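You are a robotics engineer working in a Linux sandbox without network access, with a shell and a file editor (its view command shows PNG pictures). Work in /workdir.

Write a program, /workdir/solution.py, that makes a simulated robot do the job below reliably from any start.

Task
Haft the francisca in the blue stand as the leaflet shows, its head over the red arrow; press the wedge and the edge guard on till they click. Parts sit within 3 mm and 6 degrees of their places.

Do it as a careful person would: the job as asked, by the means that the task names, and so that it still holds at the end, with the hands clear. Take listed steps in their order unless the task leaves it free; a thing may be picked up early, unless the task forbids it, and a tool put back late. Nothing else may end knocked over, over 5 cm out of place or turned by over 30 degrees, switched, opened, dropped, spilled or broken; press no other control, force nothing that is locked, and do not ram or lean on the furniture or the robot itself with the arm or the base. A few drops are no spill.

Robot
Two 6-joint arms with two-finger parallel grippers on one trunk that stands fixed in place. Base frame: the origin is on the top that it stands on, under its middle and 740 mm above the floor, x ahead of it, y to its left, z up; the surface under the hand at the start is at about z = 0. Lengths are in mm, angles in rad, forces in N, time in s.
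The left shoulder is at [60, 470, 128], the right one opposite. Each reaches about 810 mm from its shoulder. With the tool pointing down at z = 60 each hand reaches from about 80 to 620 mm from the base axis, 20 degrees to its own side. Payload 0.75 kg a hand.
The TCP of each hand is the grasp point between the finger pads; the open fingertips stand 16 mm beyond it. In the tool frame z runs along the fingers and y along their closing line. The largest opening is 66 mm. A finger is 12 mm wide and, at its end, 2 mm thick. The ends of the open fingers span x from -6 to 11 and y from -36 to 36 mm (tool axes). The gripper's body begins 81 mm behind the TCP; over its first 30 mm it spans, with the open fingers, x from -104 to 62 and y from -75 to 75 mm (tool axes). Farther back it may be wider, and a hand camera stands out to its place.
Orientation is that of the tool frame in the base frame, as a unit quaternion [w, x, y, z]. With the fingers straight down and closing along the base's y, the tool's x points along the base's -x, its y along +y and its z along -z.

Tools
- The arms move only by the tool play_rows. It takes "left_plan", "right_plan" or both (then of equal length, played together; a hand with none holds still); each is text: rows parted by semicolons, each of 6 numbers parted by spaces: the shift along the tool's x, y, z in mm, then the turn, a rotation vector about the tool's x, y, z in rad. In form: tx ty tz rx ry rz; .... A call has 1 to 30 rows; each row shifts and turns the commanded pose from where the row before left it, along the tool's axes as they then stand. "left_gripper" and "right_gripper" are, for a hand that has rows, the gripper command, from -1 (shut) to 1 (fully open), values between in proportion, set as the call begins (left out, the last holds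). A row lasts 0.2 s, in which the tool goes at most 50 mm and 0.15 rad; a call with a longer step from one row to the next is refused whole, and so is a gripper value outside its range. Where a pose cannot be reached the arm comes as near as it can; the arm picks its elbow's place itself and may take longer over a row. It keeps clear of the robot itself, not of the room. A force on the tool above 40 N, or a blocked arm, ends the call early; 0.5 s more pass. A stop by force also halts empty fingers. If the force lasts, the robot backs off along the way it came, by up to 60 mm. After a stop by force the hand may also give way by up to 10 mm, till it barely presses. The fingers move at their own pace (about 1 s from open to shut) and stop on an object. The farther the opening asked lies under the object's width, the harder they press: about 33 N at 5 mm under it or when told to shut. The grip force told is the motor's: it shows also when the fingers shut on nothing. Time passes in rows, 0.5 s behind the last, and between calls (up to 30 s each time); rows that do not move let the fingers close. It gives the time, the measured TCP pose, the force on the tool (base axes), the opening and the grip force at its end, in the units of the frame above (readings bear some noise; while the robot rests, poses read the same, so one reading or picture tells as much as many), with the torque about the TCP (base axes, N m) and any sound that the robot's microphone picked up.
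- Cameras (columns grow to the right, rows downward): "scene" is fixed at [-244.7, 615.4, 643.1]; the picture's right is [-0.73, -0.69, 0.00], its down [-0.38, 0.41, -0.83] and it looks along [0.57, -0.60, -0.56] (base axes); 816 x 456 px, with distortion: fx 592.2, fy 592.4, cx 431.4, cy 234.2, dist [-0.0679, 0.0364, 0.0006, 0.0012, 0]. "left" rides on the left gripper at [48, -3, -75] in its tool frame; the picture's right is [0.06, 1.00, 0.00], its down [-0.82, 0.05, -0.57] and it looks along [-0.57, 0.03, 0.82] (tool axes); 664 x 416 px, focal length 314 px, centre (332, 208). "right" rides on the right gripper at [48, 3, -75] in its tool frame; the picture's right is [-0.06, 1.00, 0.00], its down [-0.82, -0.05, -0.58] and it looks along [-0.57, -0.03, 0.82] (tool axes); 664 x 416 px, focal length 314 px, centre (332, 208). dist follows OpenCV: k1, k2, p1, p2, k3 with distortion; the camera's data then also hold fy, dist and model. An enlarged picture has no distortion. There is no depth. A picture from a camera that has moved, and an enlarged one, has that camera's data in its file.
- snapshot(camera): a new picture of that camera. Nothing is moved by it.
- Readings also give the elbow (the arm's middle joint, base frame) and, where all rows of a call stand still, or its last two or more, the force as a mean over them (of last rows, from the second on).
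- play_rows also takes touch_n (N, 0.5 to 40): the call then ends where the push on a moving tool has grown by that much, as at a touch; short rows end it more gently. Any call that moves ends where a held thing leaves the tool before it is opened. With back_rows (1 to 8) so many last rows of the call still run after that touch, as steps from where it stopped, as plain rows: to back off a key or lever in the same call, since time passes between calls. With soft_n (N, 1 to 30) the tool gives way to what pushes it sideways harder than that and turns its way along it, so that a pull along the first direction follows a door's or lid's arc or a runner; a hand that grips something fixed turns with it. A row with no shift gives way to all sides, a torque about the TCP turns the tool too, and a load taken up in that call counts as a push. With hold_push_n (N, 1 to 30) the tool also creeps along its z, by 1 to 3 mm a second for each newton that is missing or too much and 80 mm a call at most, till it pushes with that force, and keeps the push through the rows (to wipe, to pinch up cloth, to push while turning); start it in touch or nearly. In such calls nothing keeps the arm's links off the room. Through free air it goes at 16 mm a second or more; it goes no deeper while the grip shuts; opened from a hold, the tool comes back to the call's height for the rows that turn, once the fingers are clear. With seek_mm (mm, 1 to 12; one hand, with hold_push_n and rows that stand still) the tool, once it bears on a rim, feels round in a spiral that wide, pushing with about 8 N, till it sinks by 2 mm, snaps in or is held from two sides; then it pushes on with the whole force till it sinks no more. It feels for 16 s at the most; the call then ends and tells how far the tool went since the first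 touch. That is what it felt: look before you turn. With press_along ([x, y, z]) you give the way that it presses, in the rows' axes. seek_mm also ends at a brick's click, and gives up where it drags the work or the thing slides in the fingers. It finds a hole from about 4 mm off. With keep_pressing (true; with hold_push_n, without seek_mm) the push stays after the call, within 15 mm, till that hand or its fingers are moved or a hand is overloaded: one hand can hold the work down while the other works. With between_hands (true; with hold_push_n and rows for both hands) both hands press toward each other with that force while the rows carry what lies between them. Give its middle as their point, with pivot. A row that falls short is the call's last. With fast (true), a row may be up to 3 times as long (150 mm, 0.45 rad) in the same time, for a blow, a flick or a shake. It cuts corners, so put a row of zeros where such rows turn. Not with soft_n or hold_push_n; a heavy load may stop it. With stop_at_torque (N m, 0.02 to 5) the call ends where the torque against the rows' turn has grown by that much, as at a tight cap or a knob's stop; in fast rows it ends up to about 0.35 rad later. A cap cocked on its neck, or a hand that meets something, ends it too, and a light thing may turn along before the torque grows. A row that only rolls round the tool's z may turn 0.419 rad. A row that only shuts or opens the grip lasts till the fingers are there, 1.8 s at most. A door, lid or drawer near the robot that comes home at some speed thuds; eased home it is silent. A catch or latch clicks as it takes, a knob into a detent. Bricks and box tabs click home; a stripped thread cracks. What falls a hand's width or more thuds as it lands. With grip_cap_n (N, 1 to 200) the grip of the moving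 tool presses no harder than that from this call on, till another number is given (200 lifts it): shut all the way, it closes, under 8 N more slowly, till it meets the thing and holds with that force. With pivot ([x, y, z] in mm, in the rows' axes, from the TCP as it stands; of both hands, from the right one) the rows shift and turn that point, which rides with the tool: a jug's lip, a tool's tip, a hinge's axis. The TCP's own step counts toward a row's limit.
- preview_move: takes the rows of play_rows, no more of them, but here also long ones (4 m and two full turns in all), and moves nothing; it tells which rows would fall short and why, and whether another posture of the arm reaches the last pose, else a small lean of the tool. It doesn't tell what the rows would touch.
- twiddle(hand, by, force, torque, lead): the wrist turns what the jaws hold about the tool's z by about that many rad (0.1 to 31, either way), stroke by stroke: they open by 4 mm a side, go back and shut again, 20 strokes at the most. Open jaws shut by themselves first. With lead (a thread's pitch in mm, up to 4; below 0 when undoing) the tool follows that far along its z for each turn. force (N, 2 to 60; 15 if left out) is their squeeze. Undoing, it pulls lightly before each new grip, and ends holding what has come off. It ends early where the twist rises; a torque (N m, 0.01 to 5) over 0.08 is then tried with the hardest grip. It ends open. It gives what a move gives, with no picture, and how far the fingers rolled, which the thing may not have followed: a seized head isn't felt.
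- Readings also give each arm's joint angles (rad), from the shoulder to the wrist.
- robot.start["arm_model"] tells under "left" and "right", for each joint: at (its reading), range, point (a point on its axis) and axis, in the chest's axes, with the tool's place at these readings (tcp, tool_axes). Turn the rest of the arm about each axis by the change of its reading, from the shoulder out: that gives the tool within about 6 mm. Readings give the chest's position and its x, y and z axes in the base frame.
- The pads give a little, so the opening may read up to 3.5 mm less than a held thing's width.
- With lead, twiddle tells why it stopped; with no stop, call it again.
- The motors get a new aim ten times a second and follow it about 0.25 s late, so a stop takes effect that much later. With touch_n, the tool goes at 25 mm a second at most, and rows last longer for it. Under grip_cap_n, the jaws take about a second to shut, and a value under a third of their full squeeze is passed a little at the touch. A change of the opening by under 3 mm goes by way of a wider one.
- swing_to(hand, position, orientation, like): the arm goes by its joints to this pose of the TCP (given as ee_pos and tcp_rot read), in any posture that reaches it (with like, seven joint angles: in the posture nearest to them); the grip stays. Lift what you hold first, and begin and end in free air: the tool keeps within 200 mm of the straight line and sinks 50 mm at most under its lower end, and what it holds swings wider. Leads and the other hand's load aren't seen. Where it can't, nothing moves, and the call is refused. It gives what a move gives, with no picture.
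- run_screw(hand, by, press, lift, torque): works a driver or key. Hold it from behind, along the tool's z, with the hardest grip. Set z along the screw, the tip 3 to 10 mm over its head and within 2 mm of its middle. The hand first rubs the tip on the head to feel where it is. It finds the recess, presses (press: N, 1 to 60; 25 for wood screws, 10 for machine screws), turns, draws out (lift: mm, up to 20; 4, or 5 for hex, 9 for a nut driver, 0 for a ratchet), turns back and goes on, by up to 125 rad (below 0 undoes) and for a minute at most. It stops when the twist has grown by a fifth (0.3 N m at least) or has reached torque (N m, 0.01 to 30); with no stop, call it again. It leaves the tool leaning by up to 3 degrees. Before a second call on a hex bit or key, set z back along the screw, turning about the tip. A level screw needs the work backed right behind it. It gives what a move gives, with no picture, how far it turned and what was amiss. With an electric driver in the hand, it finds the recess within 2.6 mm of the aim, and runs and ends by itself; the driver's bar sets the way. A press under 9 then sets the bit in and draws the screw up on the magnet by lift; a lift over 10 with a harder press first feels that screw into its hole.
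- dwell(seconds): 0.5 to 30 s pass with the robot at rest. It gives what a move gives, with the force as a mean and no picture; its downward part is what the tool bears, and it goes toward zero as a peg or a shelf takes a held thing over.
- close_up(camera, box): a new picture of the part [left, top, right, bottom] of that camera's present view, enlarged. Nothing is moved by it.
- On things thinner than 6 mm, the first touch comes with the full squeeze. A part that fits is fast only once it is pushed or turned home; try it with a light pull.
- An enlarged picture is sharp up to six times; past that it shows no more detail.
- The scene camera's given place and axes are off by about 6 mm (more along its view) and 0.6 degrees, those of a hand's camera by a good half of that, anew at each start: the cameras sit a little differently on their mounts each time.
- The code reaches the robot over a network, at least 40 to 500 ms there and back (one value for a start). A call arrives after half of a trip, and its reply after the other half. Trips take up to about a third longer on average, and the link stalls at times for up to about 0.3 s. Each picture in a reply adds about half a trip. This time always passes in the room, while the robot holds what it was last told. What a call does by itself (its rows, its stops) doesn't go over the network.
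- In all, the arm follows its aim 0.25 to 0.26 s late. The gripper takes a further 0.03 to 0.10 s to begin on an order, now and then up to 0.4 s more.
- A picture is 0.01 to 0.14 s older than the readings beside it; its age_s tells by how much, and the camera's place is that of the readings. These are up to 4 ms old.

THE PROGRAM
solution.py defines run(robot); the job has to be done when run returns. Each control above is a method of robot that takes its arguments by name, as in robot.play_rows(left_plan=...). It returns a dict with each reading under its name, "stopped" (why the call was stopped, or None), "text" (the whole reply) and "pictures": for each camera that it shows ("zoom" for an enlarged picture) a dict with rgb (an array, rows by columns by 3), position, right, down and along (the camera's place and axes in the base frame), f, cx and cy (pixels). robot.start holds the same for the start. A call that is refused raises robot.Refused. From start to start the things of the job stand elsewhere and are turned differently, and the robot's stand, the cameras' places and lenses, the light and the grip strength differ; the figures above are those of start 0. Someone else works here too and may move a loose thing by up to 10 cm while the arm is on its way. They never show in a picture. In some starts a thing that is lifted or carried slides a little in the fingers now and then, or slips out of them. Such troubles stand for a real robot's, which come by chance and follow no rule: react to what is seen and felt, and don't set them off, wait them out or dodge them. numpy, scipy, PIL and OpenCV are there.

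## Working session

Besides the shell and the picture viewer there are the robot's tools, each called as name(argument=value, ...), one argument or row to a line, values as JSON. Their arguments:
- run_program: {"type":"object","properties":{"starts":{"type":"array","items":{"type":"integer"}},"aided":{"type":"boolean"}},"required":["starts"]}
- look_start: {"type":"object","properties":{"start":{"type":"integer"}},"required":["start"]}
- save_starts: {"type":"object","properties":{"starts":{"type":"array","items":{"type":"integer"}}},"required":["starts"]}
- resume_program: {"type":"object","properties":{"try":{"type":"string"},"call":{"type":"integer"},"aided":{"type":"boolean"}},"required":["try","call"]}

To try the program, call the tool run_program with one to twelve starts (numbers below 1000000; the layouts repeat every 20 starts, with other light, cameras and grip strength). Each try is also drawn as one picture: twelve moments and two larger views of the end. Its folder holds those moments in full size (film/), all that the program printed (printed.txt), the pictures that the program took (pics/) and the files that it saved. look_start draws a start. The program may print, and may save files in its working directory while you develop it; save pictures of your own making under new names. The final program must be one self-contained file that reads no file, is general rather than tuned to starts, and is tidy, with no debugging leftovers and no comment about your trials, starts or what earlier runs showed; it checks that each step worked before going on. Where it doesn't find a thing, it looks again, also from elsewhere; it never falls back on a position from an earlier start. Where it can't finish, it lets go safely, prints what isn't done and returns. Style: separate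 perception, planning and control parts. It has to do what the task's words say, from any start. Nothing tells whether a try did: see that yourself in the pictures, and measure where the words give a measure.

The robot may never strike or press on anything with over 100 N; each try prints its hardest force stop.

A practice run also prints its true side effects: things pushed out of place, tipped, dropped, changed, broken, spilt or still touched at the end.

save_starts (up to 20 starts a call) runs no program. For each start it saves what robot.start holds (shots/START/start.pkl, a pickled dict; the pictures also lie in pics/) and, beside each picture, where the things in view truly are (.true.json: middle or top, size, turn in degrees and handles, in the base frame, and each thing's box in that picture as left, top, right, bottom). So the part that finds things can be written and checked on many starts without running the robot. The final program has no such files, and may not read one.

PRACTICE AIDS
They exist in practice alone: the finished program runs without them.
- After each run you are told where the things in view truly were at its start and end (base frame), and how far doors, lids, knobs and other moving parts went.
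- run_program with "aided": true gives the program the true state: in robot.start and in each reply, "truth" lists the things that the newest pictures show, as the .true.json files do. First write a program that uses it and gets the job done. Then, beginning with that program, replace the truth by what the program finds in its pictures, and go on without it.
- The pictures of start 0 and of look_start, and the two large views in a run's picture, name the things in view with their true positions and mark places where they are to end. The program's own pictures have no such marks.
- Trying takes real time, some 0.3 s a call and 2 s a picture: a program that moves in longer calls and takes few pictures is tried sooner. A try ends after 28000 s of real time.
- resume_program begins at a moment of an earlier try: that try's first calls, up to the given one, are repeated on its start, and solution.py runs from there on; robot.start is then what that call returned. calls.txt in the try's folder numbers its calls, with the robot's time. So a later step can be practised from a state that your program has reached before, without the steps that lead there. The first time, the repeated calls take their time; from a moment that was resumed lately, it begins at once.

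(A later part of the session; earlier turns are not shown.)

```bash
cd /workdir/dev; wc -l src/*.py; cat src/a_geom.py src/b_mesh.py src/c_models.py
```

```text
  165 src/a_geom.py
   69 src/b_mesh.py
  166 src/c_models.py
  297 src/d_fit.py
  111 src/d_paint.py
  163 src/e_world.py
   61 src/f_eyes.py
  243 src/f_find.py
  132 src/g_plan.py
  146 src/h_grasp.py
   56 src/i_search.py
  144 src/k_control.py
 1753 total
"""Hafts the francisca: haft, ring, grip, ring, collar, head, then wedge and edge guard.

Parts of this file: geometry and kinematics, models of the things, perception, planning,
control, and the job itself. Lengths are in mm, poses are 4x4 matrices in the base frame.
"""
import contextlib
import copy
import functools
import itertools
import operator
import re

import cv2
import numpy as np
from scipy.spatial.transform import Rotation

# ======================================================================================
# Geometry and kinematics
# ======================================================================================

X, Y, Z = np.eye(3)
DEG = np.pi / 180
first = operator.itemgetter(0)


def unit(v):
    v = np.asarray(v, float)
    return v / max(np.linalg.norm(v), 1e-12)


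def cross(a, b):
    a, b = np.asarray(a, float), np.asarray(b, float)
    return np.stack([a[..., 1] * b[..., 2] - a[..., 2] * b[..., 1],
                     a[..., 2] * b[..., 0] - a[..., 0] * b[..., 2],
                     a[..., 0] * b[..., 1] - a[..., 1] * b[..., 0]], -1)


def exp_rot(w):
    return cv2.Rodrigues(np.array(w, float))[0]


def log_rot(rot):
    return Rotation.from_matrix(rot).as_rotvec()


def axis_rot(k, a):
    i, j = (k + 1) % 3, (k + 2) % 3
    rot = np.zeros(np.shape(a) + (3, 3))
    rot[..., k, k] = 1
    rot[..., i, i] = rot[..., j, j] = np.cos(a)
    rot[..., j, i], rot[..., i, j] = np.sin(a), -np.sin(a)
    return rot


rot_x, rot_y, rot_z = (functools.partial(axis_rot, k) for k in range(3))


def angle_between(a, b):
    return float(np.arccos(np.clip(unit(a) @ unit(b), -1, 1)))


def turn_onto(a, b):
    """The smallest rotation that takes direction a to direction b."""
    return exp_rot(unit(cross(a, b)) * angle_between(a, b))


def pose(p=(0, 0, 0), rot=np.eye(3)):
    t = np.zeros(np.broadcast_shapes(np.shape(p)[:-1], np.shape(rot)[:-2]) + (4, 4))
    t[..., :3, :3], t[..., :3, 3], t[..., 3, 3] = rot, p, 1
    return t


def inv(t):
    return np.linalg.inv(t)


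def apply(t, points):
    points = np.asarray(points, float)
    if t.ndim == 2:
        return points @ t[:3, :3].T + t[:3, 3]
    return points @ np.swapaxes(t[..., :3, :3], -1, -2) + t[..., None, :3, 3]


def shifted(t, d):
    return pose(t[..., :3, 3] + d, t[..., :3, :3])


def turned(t, w, about):
    """The pose t turned by the rotation vector w about a point."""
    rot = exp_rot(w)
    return pose(about + rot @ (t[:3, 3] - about), rot @ t[:3, :3])


def step(t, d):
    """The pose t moved by a shift and a rotation vector in its own axes."""
    return t @ pose(d[:3], exp_rot(d[3:]))


def gap(a, b):
    """The step that leads from pose a to pose b."""
    d = inv(a) @ b
    return np.r_[d[:3, 3], log_rot(d[:3, :3])]


def distance(a, b):
    d = gap(a, b)
    return np.linalg.norm(d[:3]), np.linalg.norm(d[3:])


def tool_rot(heading, pitch, roll=0.0):
    """Tool axes for fingers that point along a heading, pitched below the level."""
    return rot_z(heading) @ rot_y(np.pi / 2 + pitch) @ rot_z(roll)


HANDS = ("left", "right")
OTHER = {"left": "right", "right": "left"}
SIDE = {"left": -1.0, "right": 1.0}
SHOULDER = {"left": np.array([60.0, 470.0, 128.0]), "right": np.array([60.0, -470.0, 128.0])}
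UPPER_ARM, FOREARM, HAND_LENGTH = np.array([60.0, 0.0, 300.0]), 300.0, 199.7
JOINT_LOW = np.array([-1.0, -1.0, 0.55, -2.75, 0.28, -2.85])
JOINT_HIGH = np.array([2.2, 1.15, 2.9, 2.75, 2.08, 2.85])


def arm_frames(hand, q):
    """Frames of the upper arm, the forearm and the tool for six joint angles."""
    s, q = SIDE[hand], np.moveaxis(q, -1, 0)
    upper = rot_z(s * q[0]) @ rot_y(q[1])
    elbow = SHOULDER[hand] + upper @ UPPER_ARM
    fore = upper @ rot_y(q[2])
    tool = fore @ rot_z(s * q[3]) @ rot_y(q[4]) @ rot_z(s * q[5])
    tcp = elbow + fore[..., 2] * FOREARM + tool[..., 2] * HAND_LENGTH
    return pose(SHOULDER[hand], upper), pose(elbow, fore), pose(tcp, tool)


def forward(hand, q):
    return arm_frames(hand, q)[2]


def jacobian(hand, q):
    """Shift and turn of the tool, in the base's axes, for each joint's turn."""
    s = SIDE[hand]
    upper, fore, tool = arm_frames(hand, q)
    wrist = fore[:3, 3] + fore[:3, 2] * FOREARM
    axes = np.array([s * Z, upper[:3, 1], upper[:3, 1], s * fore[:3, 2],
                     (fore[:3, :3] @ rot_z(s * q[3]))[:, 1], s * tool[:3, 2]])
    points = np.array([upper[:3, 3], upper[:3, 3], fore[:3, 3], wrist, wrist, wrist])
    return np.vstack([cross(axes, tool[:3, 3] - points).T, axes.T])


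def inverse(hand, t):
    """Joint angles for tool poses, with the wrist bent its usual way; stretched where out of reach."""
    s = SIDE[hand]
    w = t[..., :3, 3] - t[..., :3, 2] * HAND_LENGTH - SHOULDER[hand]
    heading, out = np.arctan2(w[..., 1], w[..., 0]), np.hypot(w[..., 0], w[..., 1])
    a, lean = np.linalg.norm(UPPER_ARM), np.arctan2(UPPER_ARM[0], UPPER_ARM[2])
    bend = np.arccos(np.clip(((w * w).sum(-1) - a * a - FOREARM ** 2) / (2 * a * FOREARM), -1, 1))
    lift = np.arctan2(out, w[..., 2]) - np.arctan2(FOREARM * np.sin(bend), a + FOREARM * np.cos(bend)) - lean
    m = np.swapaxes(rot_z(heading) @ rot_y(lift + bend + lean), -1, -2) @ t[..., :3, :3]
    return np.stack([s * heading, lift, bend + lean, s * np.arctan2(m[..., 1, 2], m[..., 0, 2]),
                     np.arccos(np.clip(m[..., 2, 2], -1, 1)), s * np.arctan2(m[..., 2, 1], -m[..., 2, 0])], -1)


def joint_room(q):
    """How far the joints are from the ends of their useful ranges (rad; below 0 outside)."""
    return np.minimum(q - JOINT_LOW, JOINT_HIGH - q).min(-1)


# ======================================================================================
# Models of the things
# ======================================================================================

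class Mesh:
    """Triangles of closed shells, with the edges that can show in a picture."""

    def __init__(self, *shells):
        points, faces, paints = [], [], []
        for v, f, paint in shells:
            faces.append(f + sum(len(p) for p in points))
            points.append(v)
            paints.append(np.full(len(f), paint))
        self.v, self.f, self.paint = np.vstack(points), np.vstack(faces), np.concatenate(paints)
        a, b, c = (self.v[self.f[:, i]] for i in range(3))
        normal = cross(b - a, c - a)
        self.normal = normal / np.maximum(np.linalg.norm(normal, axis=1, keepdims=True), 1e-12)
        self.offset = (self.normal * a).sum(1)
        ends = np.sort(self.f[:, [0, 1, 1, 2, 2, 0]].reshape(-1, 2), axis=1)
        order = np.lexsort((ends[:, 1], ends[:, 0]))
        edges, sides = ends[order[::2]], (order // 3).reshape(-1, 2)
        fold = (self.normal[sides[:, 0]] * self.normal[sides[:, 1]]).sum(1)
        bent = fold < 0.99995
        self.edges, self.sides, self.sharp = edges[bent], sides[bent], fold[bent] < 0.83
        self.low, self.high = self.v.min(0), self.v.max(0)
        self.middle = (self.low + self.high) / 2
        self.radius = np.linalg.norm(self.v - self.middle, axis=1).max()


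def loft(loops, paint, closed=False, place=None):
    """A shell through equally long loops of points: capped at both ends, or closed on itself."""
    n, m = len(loops[0]), len(loops)
    v = np.vstack(loops).astype(float)
    i, j = np.arange(n), (np.arange(n) + 1) % n
    faces = []
    for k in range(m if closed else m - 1):
        a, b = k * n, (k + 1) % m * n
        faces += [np.c_[a + i, a + j, b + j], np.c_[a + i, b + j, b + i]]
    if not closed:
        k, top = np.arange(1, n - 1), (m - 1) * n
        faces += [np.c_[0 * k, k + 1, k], np.c_[0 * k + top, top + k, top + k + 1]]
    f = np.vstack(faces)
    if (cross(v[f[:, 0]], v[f[:, 1]]) * v[f[:, 2]]).sum() < 0:
        f = f[:, ::-1]
    return (v if place is None else apply(place, v)), f, paint


def oval(a, b, z, n=32):
    t = np.arange(n) * 2 * np.pi / n
    return np.c_[a * np.cos(t), b * np.sin(t), np.full(n, float(z))]


def prism(outline, z0, z1, paint, place=None):
    outline = np.array(outline, float)
    return loft([np.c_[outline, np.full(len(outline), float(z))] for z in (z0, z1)], paint, place=place)


def box(x0, x1, y0, y1, z0, z1, paint, place=None):
    return prism([(x0, y0), (x1, y0), (x1, y1), (x0, y1)], z0, z1, paint, place)


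def turned_shell(profile, paint, closed=False, place=None, n=32):
    """A shell of oval sections, each given as its two half-axes and its height."""
    return loft([oval(a, b, z, n) for a, b, z in profile], paint, closed, place)


WOOD, WALNUT, BLUE, PAPER, STEEL, BLACK, BRASS, RUST, RED = range(9)


# The fixtures' frame has its origin on the table under the socket; the arrow points along -y.
# The parts' frames have z along the haft and x along the oval's long axis, toward the edge.

ARROW_SHELL = prism([(0, -101.1), (17, -76.4), (5.9, -76.4), (5.9, -43), (-5.9, -43), (-5.9, -76.4), (-17, -76.4)],
                    8, 8.1, RED)
ARROW = Mesh(ARROW_SHELL)


def stand_mesh():
    bolts = [turned_shell([(7.2, 7.2, 8), (7.2, 7.2, 12.8)], STEEL, place=pose((x, y, 0)), n=6)
             for x in (-37, 37) for y in (-102, 47)]
    socket = turned_shell([(21.3, 25.8, 8), (21.3, 25.8, 15.8), (15.7, 20.3, 15.8), (14.7, 19.2, 8.1)], BLUE, True)
    return Mesh(box(-50, 50, -115, 60, 0, 8, BLUE), socket, ARROW_SHELL, *bolts)


def cradle_mesh():
    blocks = [box(x0, x1, y - 7.5, y + 7.5, z0, z1, WALNUT) for y in (-80, 85)
              for x0, x1, z0, z1 in ((-144, -96, 4, 13), (-144, -139.6, 13, 20.5), (-100.4, -96, 13, 20.5))]
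    return Mesh(box(-144, -96, -114.5, 92, 0, 4, WALNUT), *blocks)


def haft_mesh():
    profile = [(16, 11.4, 0), (18, 13.4, 3.2), (18, 13.4, 68), (15, 10.9, 68), (15, 10.9, 235.5),
               (12.5, 8.5, 235.5), (12.5, 8.5, 306.8), (10.3, 6.3, 312)]
    return Mesh(turned_shell(profile, WOOD, n=40))


def head_mesh():
    sections = []
    for x, low, high in ((17, 2.9, 34.5), (36, 11.4, 36.3), (55, 15.3, 43.5), (75, 14.3, 55.4),
                         (96, 6.8, 69.8), (116.5, -2.2, 80.2)):
        xs = np.array([116.5, 120.1, 121.4, 120.1, 116.5]) if x > 100 else np.full(5, x)
        zs, half = np.linspace(low, high, 5), 7.9 - 0.062 * (xs - 17)
        sections.append(np.vstack([np.c_[xs, -half, zs], np.c_[xs, half, zs][::-1]]))
    eye = turned_shell([(19.7, 13.7, 0), (19.7, 13.7, 37.6), (14, 9.8, 37.6), (14, 9.8, 0)], STEEL, True)
    return Mesh(eye, box(-23, -17, -7.9, 7.9, 1.8, 36, STEEL), loft(sections, STEEL))


def tube_mesh(a, b, inner_a, inner_b, length, paint):
    h = length / 2
    return Mesh(turned_shell([(a, b, -h), (a, b, h), (inner_a, inner_b, h), (inner_a, inner_b, -h)], paint, True, n=36))


def slab(x0, x1, y0, y1, z):
    return np.array([(x0, y0, z), (x1, y0, z), (x1, y1, z), (x0, y1, z)], float)


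def guard_mesh():
    cheeks = [box(-49, 49, s * 4.2, s * 7.45, -13.6, 7, RED) for s in (1, -1)]
    ends = [box(s * 44.6, s * 48.8, -4.2, 4.2, -11.8, 7, RED) for s in (1, -1)]
    spine = [slab(-a, a, -b, b, z) for a, b, z in ((48.8, 7.2, 7), (48.8, 7.2, 12.2), (47.9, 6.3, 13.4))]
    return Mesh(*cheeks, *ends, loft(spine, RED))


def finger_mesh(side, sections):
    return Mesh(loft([slab(x0, x1, side * y0, side * y1, z) for x0, x1, y0, y1, z in sections], BLACK))


FIXTURES = {
    "stand": stand_mesh(),
    "left board": Mesh(box(-70, 80, 140, 340, 0, 10, WALNUT),
                       turned_shell([(8, 11.5, 10), (8, 11.5, 24)], WALNUT, place=pose((45, 290.5, 0)), n=16)),
    "right board": Mesh(box(-90, 80, -405, -215, 0, 10, WALNUT), box(-62, -38, -275, -235, 10, 23.6, WALNUT),
                        turned_shell([(13.8, 18, 10), (13.8, 18, 34.3)], WALNUT, place=pose((35, -255, 0)), n=24)),
    "cradle": cradle_mesh(),
}
MESHES = {
    "haft": haft_mesh(),
    "ring": tube_mesh(18.7, 14.7, 16.2, 12.2, 14, BRASS),
    "grip": tube_mesh(18.5, 14.6, 16.3, 12.4, 90, RUST),
    "collar": tube_mesh(16.5, 12.4, 13.6, 9.4, 28, RUST),
    "head": head_mesh(),
    "wedge": Mesh(loft([slab(-10, 10, -0.8, 0.8, 0), slab(-10, 10, -3.5, 3.5, 43)], WALNUT)),
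    "guard": guard_mesh(),
}
FINGER_TIPS = [finger_mesh(s, [(-1, 8.8, 0, 1.3, 16), (-16, 19.3, 3.4, 21.7, -34)]) for s in (1, -1)]
FINGER_ROOTS = [finger_mesh(s, [(-16, 20, 2.5, 21, -30), (-22, 29, 2.5, 24, -41), (-26, 32, 2.5, 26, -49),
                                (-26, 30, 2.5, 26, -57), (-20, 23, 2.5, 26, -62), (-20, 23, 2.5, 26, -81)])
                for s in (1, -1)]


class Solid:
    """A box, with its four edges along z rounded, that stands for a thing in tests of clearance."""

    def __init__(self, x0, x1, y0, y1, z0, z1, rounding=0.0, place=pose()):
        self.t = place @ pose(((x0 + x1) / 2, (y0 + y1) / 2, (z0 + z1) / 2))
        self.half, self.rounding = np.abs([x1 - x0, y1 - y0, z1 - z0]) / 2, rounding

    def moved(self, t):
        other = copy.copy(self)
        other.t = t @ self.t
        return other

    def distance(self, points):
        d = np.abs((points - self.t[:3, 3]) @ self.t[:3, :3]) - self.half
        flat = d[:, :2] + self.rounding
        side = np.hypot(*np.maximum(flat, 0).T) + np.minimum(flat.max(1), 0) - self.rounding
        return np.hypot(np.maximum(side, 0), np.maximum(d[:, 2], 0)) + np.minimum(np.maximum(side, d[:, 2]), 0)

    def surface(self, spacing):
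        """Points spread over the solid's faces."""
        grid = np.array(list(itertools.product(*(np.linspace(-h, h, int(2 * h / spacing) + 2) for h in self.half))))
        grid = grid[np.isclose(np.abs(grid), self.half).any(1)]
        core = np.clip(grid[:, :2], self.rounding - self.half[:2], self.half[:2] - self.rounding)
        out = np.linalg.norm(grid[:, :2] - core, axis=1, keepdims=True)
        grid[:, :2] = core + (grid[:, :2] - core) * np.minimum(self.rounding / np.maximum(out, 1e-9), 1)
        return apply(self.t, grid)

    def shell(self):
        a, b, h = self.half
        if self.rounding:
            return turned_shell([(a, b, -h), (a, b, h)], BLACK, place=self.t, n=12)
        return box(-a, a, -b, b, -h, h, BLACK, self.t)


def rod(a, b, z0, z1, place=pose()):
    return Solid(-a, a, -b, b, z0, z1, min(a, b), place)


SOLIDS = {
    "haft": [rod(18, 13.4, 0, 68), rod(15, 10.9, 68, 235.5), rod(12.5, 8.5, 235.5, 312)],
    "ring": [rod(18.7, 14.7, -7, 7)],
    "grip": [rod(18.5, 14.6, -45, 45)],
    "collar": [rod(16.5, 12.4, -14, 14)],
    "head": [Solid(-23, 19.7, -13.7, 13.7, 0, 37.6, 12), Solid(17, 56, -7, 7, 8, 42), Solid(55, 90, -5, 5, 11, 62),
             Solid(88, 121, -3, 3, -2, 80)],
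    "wedge": [Solid(-10, 10, -3.2, 3.2, 0, 43)],
    "guard": [Solid(-49, 49, -7.4, 7.4, -13.7, 13.7)],
}
HALF_TURNS = [pose(), pose(rot=rot_z(np.pi)), pose(rot=rot_x(np.pi)), pose(rot=rot_y(np.pi))]
SYMMETRIES = {"haft": HALF_TURNS[:2], "ring": HALF_TURNS, "grip": HALF_TURNS, "collar": HALF_TURNS,
              "head": HALF_TURNS[:1], "wedge": HALF_TURNS[:2], "guard": HALF_TURNS[:2]}
FIXTURE_SOLIDS = [
    Solid(-50, 50, -115, 60, -20, 8), rod(21.3, 25.8, 0, 15.8),
    *(rod(7, 7, 0, 12.8, pose((x, y, 0))) for x in (-37, 37) for y in (-102, 47)),
    Solid(-70, 80, 140, 340, -20, 10), rod(8, 11.5, 0, 24, pose((45, 290.5, 0))),
    Solid(-90, 80, -405, -215, -20, 10), Solid(-62, -38, -275, -235, 0, 23.6), rod(13.8, 18, 0, 34.3, pose((35, -255, 0))),
    Solid(-144, -96, -114.5, 92, -20, 4), Solid(-144, -96, -87.5, -72.5, 0, 20.5), Solid(-144, -96, 77.5, 92.5, 0, 20.5),
]
PLACES = {"haft": pose((-120, 130, 25), rot_x(np.pi / 2) @ rot_z(0.21)),
          "head": pose((35, -255, 34.5), rot_z(-np.pi / 2)), "wedge": pose((-50, -255, 10), rot_z(-np.pi / 2))}

PANEL = pose((0, -96.4, 6.1), rot_x(-0.522))
LEAFLET = Mesh(box(-211, 211, 0, 1, 0, 293.5, PAPER, PANEL))
LEAFLET_SOLIDS = [Solid(-211, 211, 0, 40, -7, 294, place=PANEL), Solid(-211, 211, -60, 97, 0, 60),
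                  Solid(-211, 211, 20, 97, 0, 200)]

TABLE = Solid(-900, 1500, -1500, 1500, -400, 0)
WALLS = [Solid(690, 1500, -1500, 1500, 0, 1500), Solid(-900, 1500, -1500, -622, 0, 1500),
         Solid(-900, 1500, 622, 1500, 0, 1500)]
TRUNK = [rod(43, 43, 0, 40), rod(36, 36, 40, 100), rod(24, 24, 0, 700, pose((-3, 0, 103), rot_y(-19 * DEG)))]
ARM_BASES = [solid.moved(pose(SHOULDER[hand] * [1, 1, 0])) for hand in HANDS
             for solid in (rod(116, 116, 0, 14), rod(72, 72, 0, 80), Solid(-205, 0, -60, 60, 0, 58))]

UPPER_ARM_SOLIDS = [Solid(-32, 32, -50, 50, -45, 70), Solid(-18, 18, -19, 19, 70, 250), Solid(-22, 75, -38, 38, 250, 322)]
FOREARM_SOLIDS = [Solid(-22, 22, -38, 38, -20, 70), Solid(-20, 20, -24, 24, 70, 230), Solid(-30, 30, -36, 36, 230, 320)]
GRIPPER_SOLIDS = [Solid(-28, 30, -75, 75, -108, -81), Solid(-32, 32, -32, 32, -200, -108),
                  Solid(-104, -55, -26, 26, -147, -100, 8), Solid(-55, -30, -15, 15, -150, -115),
                  Solid(30, 64, -13, 13, -93, -69)]
LINK_SOLIDS = (UPPER_ARM_SOLIDS, FOREARM_SOLIDS, GRIPPER_SOLIDS)
LINK_MESHES = [Mesh(*(solid.shell() for solid in solids)) for solids in LINK_SOLIDS]
TRUNK_MESH = Mesh(*(solid.shell() for solid in TRUNK + ARM_BASES))
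TRUNK_FOOT = Mesh(turned_shell([(42, 42, 0), (42, 42, 35)], STEEL))
OPEN = 66.0
```

```bash
cd /workdir/dev; cat src/d_fit.py src/d_paint.py
```

```text
# ======================================================================================
# Perception: fitting the models to the edges in pictures
# ======================================================================================

class Node:
    """A pose in a chain of poses, with a Gaussian prior in its own axes."""

    def __init__(self, t, mm=1.0, deg=1.0):
        self.t = t.copy()
        self.expect(t, mm, deg)

    def expect(self, t, mm, deg):
        self.prior = t.copy()
        self.info = np.diag(1 / np.r_[np.ones(3) * mm, np.ones(3) * deg * DEG] ** 2)


def chain_pose(chain):
    t = np.eye(4)
    for node in chain:
        t = t @ node.t
    return t


class Body:
    """A mesh at the end of a chain of nodes."""

    def __init__(self, mesh, *chain):
        self.mesh, self.chain = mesh, list(chain)

    @property
    def t(self):
        return chain_pose(self.chain)


class View:
    """A picture without distortion, its camera's chain of nodes, and what blocks the sight."""

    def __init__(self, picture, chain, blockers=()):
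        rgb = picture["rgb"]
        self.f, self.centre = float(picture["f"]), np.array([picture["cx"], picture["cy"]], float) - 0.5
        if "dist" in picture:
            k = np.array([[self.f, 0, self.centre[0]], [0, picture["fy"], self.centre[1]], [0, 0, 1]])
            new = k.copy()
            new[1, 1] = self.f
            rgb = cv2.undistort(rgb, k, np.array(picture["dist"], float), None, new)
        self.rgb, self.size = rgb, np.array(rgb.shape[1::-1])
        self.smooth = cv2.GaussianBlur(rgb.astype(np.float32), (0, 0), 0.8)
        self.chain, self.blockers, self.table = list(chain), list(blockers), None

    @property
    def t(self):
        return chain_pose(self.chain)

    def paints(self):
        return paint_chances(self.smooth, self.table).astype(np.float16)

    def sample(self, layer, points):
        """A layer's values where these points show, 0 outside the picture."""
        pixels, depth = self.project(points)
        at = np.rint(np.clip(pixels, 0, self.size - 1)).astype(int)
        return layer[at[..., 1], at[..., 0]] * (self.inside(pixels) & (depth > 20))

    def freeze(self, node):
        """Keeps the view usable after the robot has moved on, with its camera at this node."""
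        self.chain, self.blockers = [node], [Body(body.mesh, Node(body.t)) for body in self.blockers]
        return self

    def pixels(self, local):
        return local[..., :2] / np.maximum(local[..., 2:], 1.0) * self.f + self.centre

    def project(self, points):
        local = apply(inv(self.t), points)
        return self.pixels(local), local[..., 2]

    def rays(self, pixels):
        local = (np.asarray(pixels, float) - self.centre) / self.f
        return np.concatenate([local, np.ones_like(local[..., :1])], -1) @ self.t[:3, :3].T

    def on_level(self, pixels, z):
        d, origin = self.rays(pixels), self.t[:3, 3]
        return origin + d * ((z - origin[2]) / np.minimum(d[..., 2], -1e-3))[..., None]

    def inside(self, pixels, border=0):
        return ((pixels >= border) & (pixels <= self.size - 1 - border)).all(-1)

    def may_show(self, body):
        pixel, depth = self.project(apply(body.t, body.mesh.middle))
        if depth < body.mesh.radius * 1.2:
            return depth > -body.mesh.radius
        return bool(self.inside(pixel, -1.5 * self.f * body.mesh.radius / (depth - body.mesh.radius)))

    def facing(self, body):
        """A body's points in the camera's axes, and which of its triangles face the camera."""
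        rel = inv(self.t) @ body.t
        return apply(rel, body.mesh.v), body.mesh.normal @ inv(rel)[:3, 3] > body.mesh.offset

    def triangles(self, bodies):
        found = [np.zeros((0, 3, 3))]
        for body in bodies:
            if self.may_show(body):
                local, front = self.facing(body)
                found.append(local[body.mesh.f[front]])
        return np.vstack(found)

    def shows(self, points, bodies=(), border=4):
        local = apply(inv(self.t), points)
        seen = (local[:, 2] > 20) & self.inside(self.pixels(local), border)
        seen[seen] = ~hidden(local[seen], self.triangles([*bodies, *self.blockers]))
        return seen


def hidden(points, triangles, slack=1.0):
    """Which points (camera axes) lie more than slack behind one of the triangles."""
    if not len(points) or not len(triangles):
        return np.zeros(len(points), bool)
    flat = points[:, :2] / points[:, 2:]
    depth = triangles[:, :, 2]
    corner = triangles[:, :, :2] / np.maximum(depth, 1.0)[:, :, None]
    near = (depth.max(1) > 0) & (depth.min(1) < points[:, 2].max())
    near &= (depth.min(1) < 1) | ((corner.max(1) > flat.min(0)) & (corner.min(1) < flat.max(0))).all(1)
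    a, b, c = (triangles[near, i] for i in range(3))
    sides = [cross(b, a), cross(c, b), cross(a, c)]
    rays = (points / np.linalg.norm(points, axis=1, keepdims=True)).astype(np.float32)
    within = rays @ sides[0].T.astype(np.float32) >= 0
    for side in sides[1:]:
        within &= rays @ side.T.astype(np.float32) >= 0
    i, k = np.nonzero(within)
    normal = sum(sides)[k]
    reach = (normal * a[k]).sum(1) / np.maximum((normal * rays[i]).sum(1), 1e-9)
    out = np.zeros(len(points), bool)
    out[i[reach < np.linalg.norm(points[i], axis=1) - slack]] = True
    return out


def edge_points(view, body, triangles, count):
    """Points on a body's visible edges (camera axes), their normals in the picture, their spacing."""
    mesh = body.mesh
    local, front = view.facing(body)
    fronts = front[mesh.sides].sum(1)
    edges = mesh.edges[(fronts == 1) | (fronts == 2) & mesh.sharp]
    edges = edges[(local[edges, 2] > 10).all(1)]
    a, b = local[edges[:, 0]], local[edges[:, 1]]
    pa, pb = view.pixels(a), view.pixels(b)
    keep = ((np.maximum(pa, pb) > 0) & (np.minimum(pa, pb) < view.size)).all(1)
    a, b, along = a[keep], b[keep], (pb - pa)[keep]
    length = np.linalg.norm(along, axis=1) + 1e-9
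    total = np.minimum(length, view.size[0]).sum()
    if total < 10:
        return np.zeros((0, 3)), np.zeros((0, 2)), 1.0
    spacing = max(total / count, 2.5)
    ends = np.cumsum(length)
    at = np.arange(spacing / 2, ends[-1], spacing)
    k = np.searchsorted(ends, at)
    share = ((ends[k] - at) / length[k])[:, None]
    points = a[k] * share + b[k] * (1 - share)
    normals = along[k][:, ::-1] * [1, -1] / length[k, None]
    seen = view.inside(view.pixels(points), 3)
    seen[seen] = ~hidden(points[seen], triangles)
    return points[seen], normals[seen], spacing


def edge_peaks(view, pixels, normals, reach, keep=4):
    """Offsets along the normals, and strengths (0 to 1), of the picture's edges near these pixels."""
    stride = max(1.0, reach / 30)
    offsets = np.arange(-np.ceil(reach / stride) - 2, np.ceil(reach / stride) + 3) * stride
    line = pixels[:, None] + normals[:, None] * offsets[None, :, None]
    profile = 0
    for side in (-2.0, 0.0, 2.0):
        at = (line + normals[:, None, ::-1] * [side, -side]).astype(np.float32)
        profile = profile + cv2.remap(view.smooth, at, None, cv2.INTER_LINEAR, borderMode=cv2.BORDER_REPLICATE) / 3
    slope = np.linalg.norm(profile[:, 2:] - profile[:, :-2], axis=2) / 2
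    slope *= 80 / (30 + profile[:, 1:-1].mean(2))
    before, mid, after = slope[:, :-2], slope[:, 1:-1], slope[:, 2:]
    power = np.where((mid >= before) & (mid > after), mid ** 2 / (mid ** 2 + 9.0), 0)
    fine = offsets[2:-2] + stride * np.clip((after - before) / (2 * (2 * mid - before - after) + 1e-6), -0.5, 0.5)
    best = np.argsort(-power, axis=1)[:, :keep]
    return np.take_along_axis(fine, best, 1), np.take_along_axis(power, best, 1)


class Match:
    """The edges of one body in one view, with how they move with the free nodes."""

    def __init__(self, view, body, triangles, free, reach_mm, count):
        self.view, self.body = view, body
        self.points, self.normals, spacing = edge_points(view, body, triangles, count)
        self.count = len(self.points)
        if not self.count:
            return
        p, n = self.points, self.normals
        self.scale = view.f / np.median(p[:, 2])
        self.reach = float(np.clip(reach_mm * self.scale, 3, 90))
        self.offsets, self.power = edge_peaks(view, view.pixels(p), n, self.reach)
        self.noise = 0.5 + 0.06 * self.scale
        self.weight = min(1.0, spacing / 25) / (0.35 ** 2 + (0.12 * self.scale) ** 2)
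        camera = view.t
        pull = np.c_[n, -(n * p[:, :2]).sum(1) / p[:, 2]] * (view.f / p[:, 2:]) @ camera[:3, :3].T
        world = apply(camera, p)
        self.jac = np.zeros((self.count, 6 * len(free)))
        for sign, chain in ((1, body.chain), (-1, view.chain)):
            frame = np.eye(4)
            for node in chain:
                frame = frame @ node.t
                if node in free:
                    k, g = 6 * free.index(node), pull @ frame[:3, :3]
                    self.jac[:, k:k + 6] += sign * np.c_[g, cross(apply(inv(frame), world), g)]

    def assign(self, change, width):
        """Each point's wanted offset and how sure that is, for a tolerance from 1 (wide) to 0 (tight)."""
        sigma = self.noise * (max(self.reach / 2, self.noise) / self.noise) ** width
        miss = (self.offsets - (self.jac @ change)[:, None]) / sigma
        like = self.power * np.exp(-0.5 * miss ** 2)
        total = like.sum(1)
        self.support = like.max(1)
        return (like * self.offsets).sum(1) / (total + 1e-9), total / (total + 0.25) * (self.noise / sigma) ** 0.7


class Fit:
    """Moves the free nodes so that the bodies' edges fall on the edges in the views."""

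    def __init__(self, views, bodies, free, reaches=(6, 3, 1.2), others=(), count=260):
        self.free = free = list(free)
        for reach in reaches:
            self.matches = []
            for view in views:
                triangles = view.triangles(dict.fromkeys([*bodies, *others, *view.blockers]))
                found = [Match(view, b, triangles, free, reach, count) for b in bodies if view.may_show(b)]
                self.matches += [m for m in found if m.count]
            prior = np.zeros((6 * len(free),) * 2)
            for k, node in enumerate(free):
                prior[6 * k:6 * k + 6, 6 * k:6 * k + 6] = node.info
            home = np.concatenate([gap(node.t, node.prior) for node in free] + [[]])
            change = np.zeros(len(home))
            for width in (1, 0.85, 0.7, 0.55, 0.4, 0.25, 0.1, 0, 0):
                self.info, pull = prior.copy(), prior @ home
                for m in self.matches:
                    want, sure = m.assign(change, width)
                    weighted = m.jac.T * (sure * m.weight)
                    self.info += weighted @ m.jac
                    pull = pull + weighted @ want
                change = np.linalg.solve(self.info, pull)
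            for k, node in enumerate(free):
                node.t = step(node.t, change[6 * k:6 * k + 6])

    def support(self, body=None, view=None):
        """The share of the expected edges that the pictures bear out."""
        parts = [m.support for m in self.matches if body in (None, m.body) and view in (None, m.view)]
        return float(np.concatenate(parts).mean()) if parts else 0.0

    def seen(self, body=None, view=None):
        return sum(m.count for m in self.matches if body in (None, m.body) and view in (None, m.view))

    def covariance(self, node):
        k = 6 * self.free.index(node)
        return np.linalg.inv(self.info)[k:k + 6, k:k + 6]


def edge_maps(view, shrink):
    """How strong the picture's edges are in each of eight directions, at a reduced size."""
    small = cv2.resize(view.smooth, None, fx=1 / shrink, fy=1 / shrink, interpolation=cv2.INTER_AREA)
    gx, gy = (cv2.Sobel(small, cv2.CV_32F, *d) / 8 for d in ((1, 0), (0, 1)))
    gain = (80 / (30 + small.mean(2))) ** 2
    xx, xy, yy = ((a * b).sum(2) * gain for a, b in ((gx, gx), (gx, gy), (gy, gy)))
    maps = []
    for a in np.arange(8) * np.pi / 8:
        across = np.cos(a) ** 2 * xx + np.sin(2 * a) * xy + np.sin(a) ** 2 * yy
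        strength = np.maximum(across - 3 * (xx + yy - across), 0)
        strength = cv2.dilate((strength / (strength + 12)).astype(np.float32), np.ones((2, 2)))
        maps.append(cv2.GaussianBlur(strength, (0, 0), 0.8))
    return np.array(maps)


def best_shift(view, bodies, span, rolls=(0.0,), others=(), shrink=2.0):
    """The shift (pixels) and roll of the picture that lay the bodies' edges best on its edges."""
    triangles = view.triangles(dict.fromkeys([*bodies, *others, *view.blockers]))
    found = [edge_points(view, b, triangles, 200) for b in bodies if view.may_show(b)]
    if sum(len(f[0]) for f in found) < 20:
        return np.zeros(2), 0.0, 0.0
    pixels = view.pixels(np.vstack([f[0] for f in found])) - view.centre
    normals = np.vstack([f[1] for f in found])
    n = int(np.ceil(span / shrink))
    maps = edge_maps(view, shrink)
    maps = np.pad(maps, ((0, 0), (2 * n, 2 * n), (2 * n, 2 * n)), constant_values=0.2)
    grid = np.arange(-n, n + 1)
    doubt = 0.04 * (grid[:, None] ** 2 + grid ** 2) / n ** 2
    best = (np.zeros(2), 0.0, -1.0)
    for roll in rolls:
        at = np.rint((pixels @ rot_z(roll)[:2, :2].T + view.centre + 0.5) / shrink - 0.5).astype(int) + n
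        at = np.clip(at, 0, np.array(maps.shape[:0:-1]) - 2 * n - 1)
        bins = np.rint((np.arctan2(normals[:, 1], normals[:, 0]) + roll) * 8 / np.pi).astype(int) % 8
        score = sum(maps[k, v:v + 2 * n + 1, u:u + 2 * n + 1] for k, (u, v) in zip(bins, at)) / len(at) - doubt
        v, u = np.unravel_index(score.argmax(), score.shape)
        if score[v, u] > best[2]:
            best = (np.array([u - n, v - n]) * shrink, roll, float(score[v, u]))
    return best


# ======================================================================================
# Perception: telling the materials by their colour
# ======================================================================================

# A colour is log(red / green), log(blue / green) and log(green), each less that of the table.
# A paint covers a stretch of the first two, with a width, and a range of the third.
SHADES = [(WOOD, (-0.02, 0.04), (0.08, -0.14), 0.03, (-1.0, 1.0)),
          (WALNUT, (0.01, 0.17), (0.09, 0.04), 0.03, (-1.6, -0.15)),
          (BLUE, (-0.45, 0.53), (-0.27, 0.42), 0.035, (-1.5, 0.1)),
          (PAPER, (-0.18, 0.30), (-0.16, 0.28), 0.025, (0.1, 1.2)),
          (STEEL, (-0.24, 0.44), (-0.14, 0.30), 0.03, (-1.0, 1.0)),
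          (BLACK, (-0.20, 0.38), (0.02, -0.02), 0.05, (-4.0, -1.1)),
          (BLACK, (-0.75, 0.15), (-0.35, -0.1), 0.1, (-3.0, 0.0)),
          (BRASS, (0.08, -0.42), (0.30, -1.50), 0.08, (-1.8, 0.3)),
          (BRASS, (-0.20, -0.08), (0.06, -0.50), 0.05, (0.0, 1.2)),
          (RUST, (0.24, 0.06), (0.60, -0.80), 0.055, (-2.5, 0.4)),
          (RUST, (0.58, -0.35), (0.85, -0.65), 0.09, (-2.8, -1.0)),
          (RED, (0.58, 0.28), (1.15, 0.18), 0.08, (-2.0, 0.0)),
          (RED, (0.72, 0.05), (1.02, -0.08), 0.10, (-2.8, -0.8))]


def colours(rgb):
    red, green, blue = np.moveaxis(np.log(rgb + np.float32(4)), -1, 0)
    return np.stack([red - green, blue - green, green], -1)


def paint_chances(rgb, table):
    """For each paint and pixel, the chance that the pixel shows that paint."""
    u, v, light = np.moveaxis(colours(rgb) - np.float32(table), -1, 0)
    noise = (1.2 / (rgb[..., 1] + 4)) ** 2
    like = np.zeros((RED + 1, *u.shape), np.float32)
    for paint, (u0, v0), (u1, v1), width, (low, high) in SHADES:
        du, dv = u1 - u0, v1 - v0
        along = np.clip(((u - u0) * du + (v - v0) * dv) / (du * du + dv * dv), 0, 1)
        miss = ((u - u0 - along * du) ** 2 + (v - v0 - along * dv) ** 2) / (width ** 2 + noise)
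        miss += ((light - np.clip(light, low, high)) / 0.2) ** 2
        like[paint] = np.maximum(like[paint], (1 + miss / 6) ** -4)
    return like / (like.sum(0) + 0.002)


def silhouette(shape, triangles):
    """A mask of these triangles, given in pixels."""
    mask = np.zeros(shape, np.uint8)
    for corners in np.rint(np.clip(triangles, -4000, 4000) * 8).astype(np.int32):
        cv2.fillConvexPoly(mask, corners, 1, cv2.LINE_8, 3)
    return mask


def covered(view, bodies, grow):
    """The pixels of a view that these bodies take up, with a border of grow mm."""
    mask = np.zeros(view.rgb.shape[:2], bool)
    for body in bodies:
        triangles = view.triangles([body])
        triangles = triangles[(triangles[:, :, 2] > 10).all(1)]
        if len(triangles):
            size = 2 * int(grow * view.f / np.median(triangles[:, :, 2])) + 3
            mask |= cv2.dilate(silhouette(mask.shape, view.pixels(triangles)), np.ones((size, size))) > 0
    return mask


class Patch:
    """What speaks for and against a paint round a point, seen square on from a view's camera."""

    SCALE = 1.25

    def __init__(self, view, point, radius, paint, explained, blockers):
        local = apply(inv(view.t), point)
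        turn, self.size = turn_onto(Z, local), 2 * int(radius * self.SCALE)
        self.from_room, self.f = inv(view.t @ pose(rot=turn)), self.SCALE * np.linalg.norm(local)
        across = (np.arange(self.size) - self.size / 2) / self.f
        rays = np.dstack([*np.meshgrid(across, across), np.ones((self.size, self.size))]) @ turn.T
        weights = np.float32([-1] * BLACK + [0] + [-0.2] * 3)
        weights[paint] = 1
        weights[RUST] = {RED: 0.4, WALNUT: 0.8}.get(paint, weights[RUST])
        at, free = view.pixels(rays * 100).astype(np.float32), ~covered(view, explained, 1.5)
        evidence, self.open = (cv2.remap(layer * free, at, None, cv2.INTER_LINEAR)
                               for layer in (np.tensordot(weights, view.paints, 1), 1 - np.float32(view.paints[BLACK])))
        coarse = rays[2::4, 2::4]
        blocked = hidden(coarse.reshape(-1, 3) * np.linalg.norm(local), view.triangles([*blockers, *view.blockers]), 40)
        clear = cv2.resize(np.float32(~blocked.reshape(coarse.shape[:2])), evidence.shape)
        self.evidence, self.open = evidence * clear, self.open * clear

    def pixels(self, points):
        local = apply(self.from_room, points)
        return local[..., :2] / local[..., 2:] * self.f + self.size / 2

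    def outline(self, mesh, t):
        """A mesh's silhouette and the patch's pixel at its corner."""
        front = mesh.normal @ inv(self.from_room @ t)[:3, 3] > mesh.offset
        pixels = self.pixels(apply(t, mesh.v))
        corner = np.floor(pixels.min(0))
        shape = np.ceil(pixels.max(0) - corner).astype(int)[::-1] + 1
        return silhouette(shape, (pixels - corner)[mesh.f[front]]).astype(np.float32), corner

    def sums(self, layer, mesh, t, shifts):
        """The sums of a layer (in square mm) over the silhouettes of a mesh at a pose with each shift."""
        mask, corner = self.outline(mesh, t)
        middle = apply(t, mesh.middle)
        at = np.rint(corner + self.pixels(middle + shifts) - self.pixels(middle)).astype(int)
        low, size = at.min(0) - 1, np.ptp(at, axis=0) + mask.shape[::-1] + 2
        window = cv2.warpAffine(layer, np.c_[np.eye(2), -low].astype(float), tuple(size), flags=cv2.INTER_NEAREST)
        sums = cv2.dilate(cv2.matchTemplate(window, mask, cv2.TM_CCORR), np.ones((3, 3)))
        return sums[at[:, 1] - low[1], at[:, 0] - low[0]] / self.SCALE ** 2

    def agreement(self, mesh, t):
        """How well (-1 to 1) the paint fills a mesh's silhouette, and the share of that which is in sight."""
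        whole, seen, paint = (self.sums(layer, mesh, t, np.zeros((1, 3)))[0]
                              for layer in (np.ones_like(self.open), self.open, self.evidence))
        return paint / max(seen, 1.0), seen / max(whole, 1.0)
```

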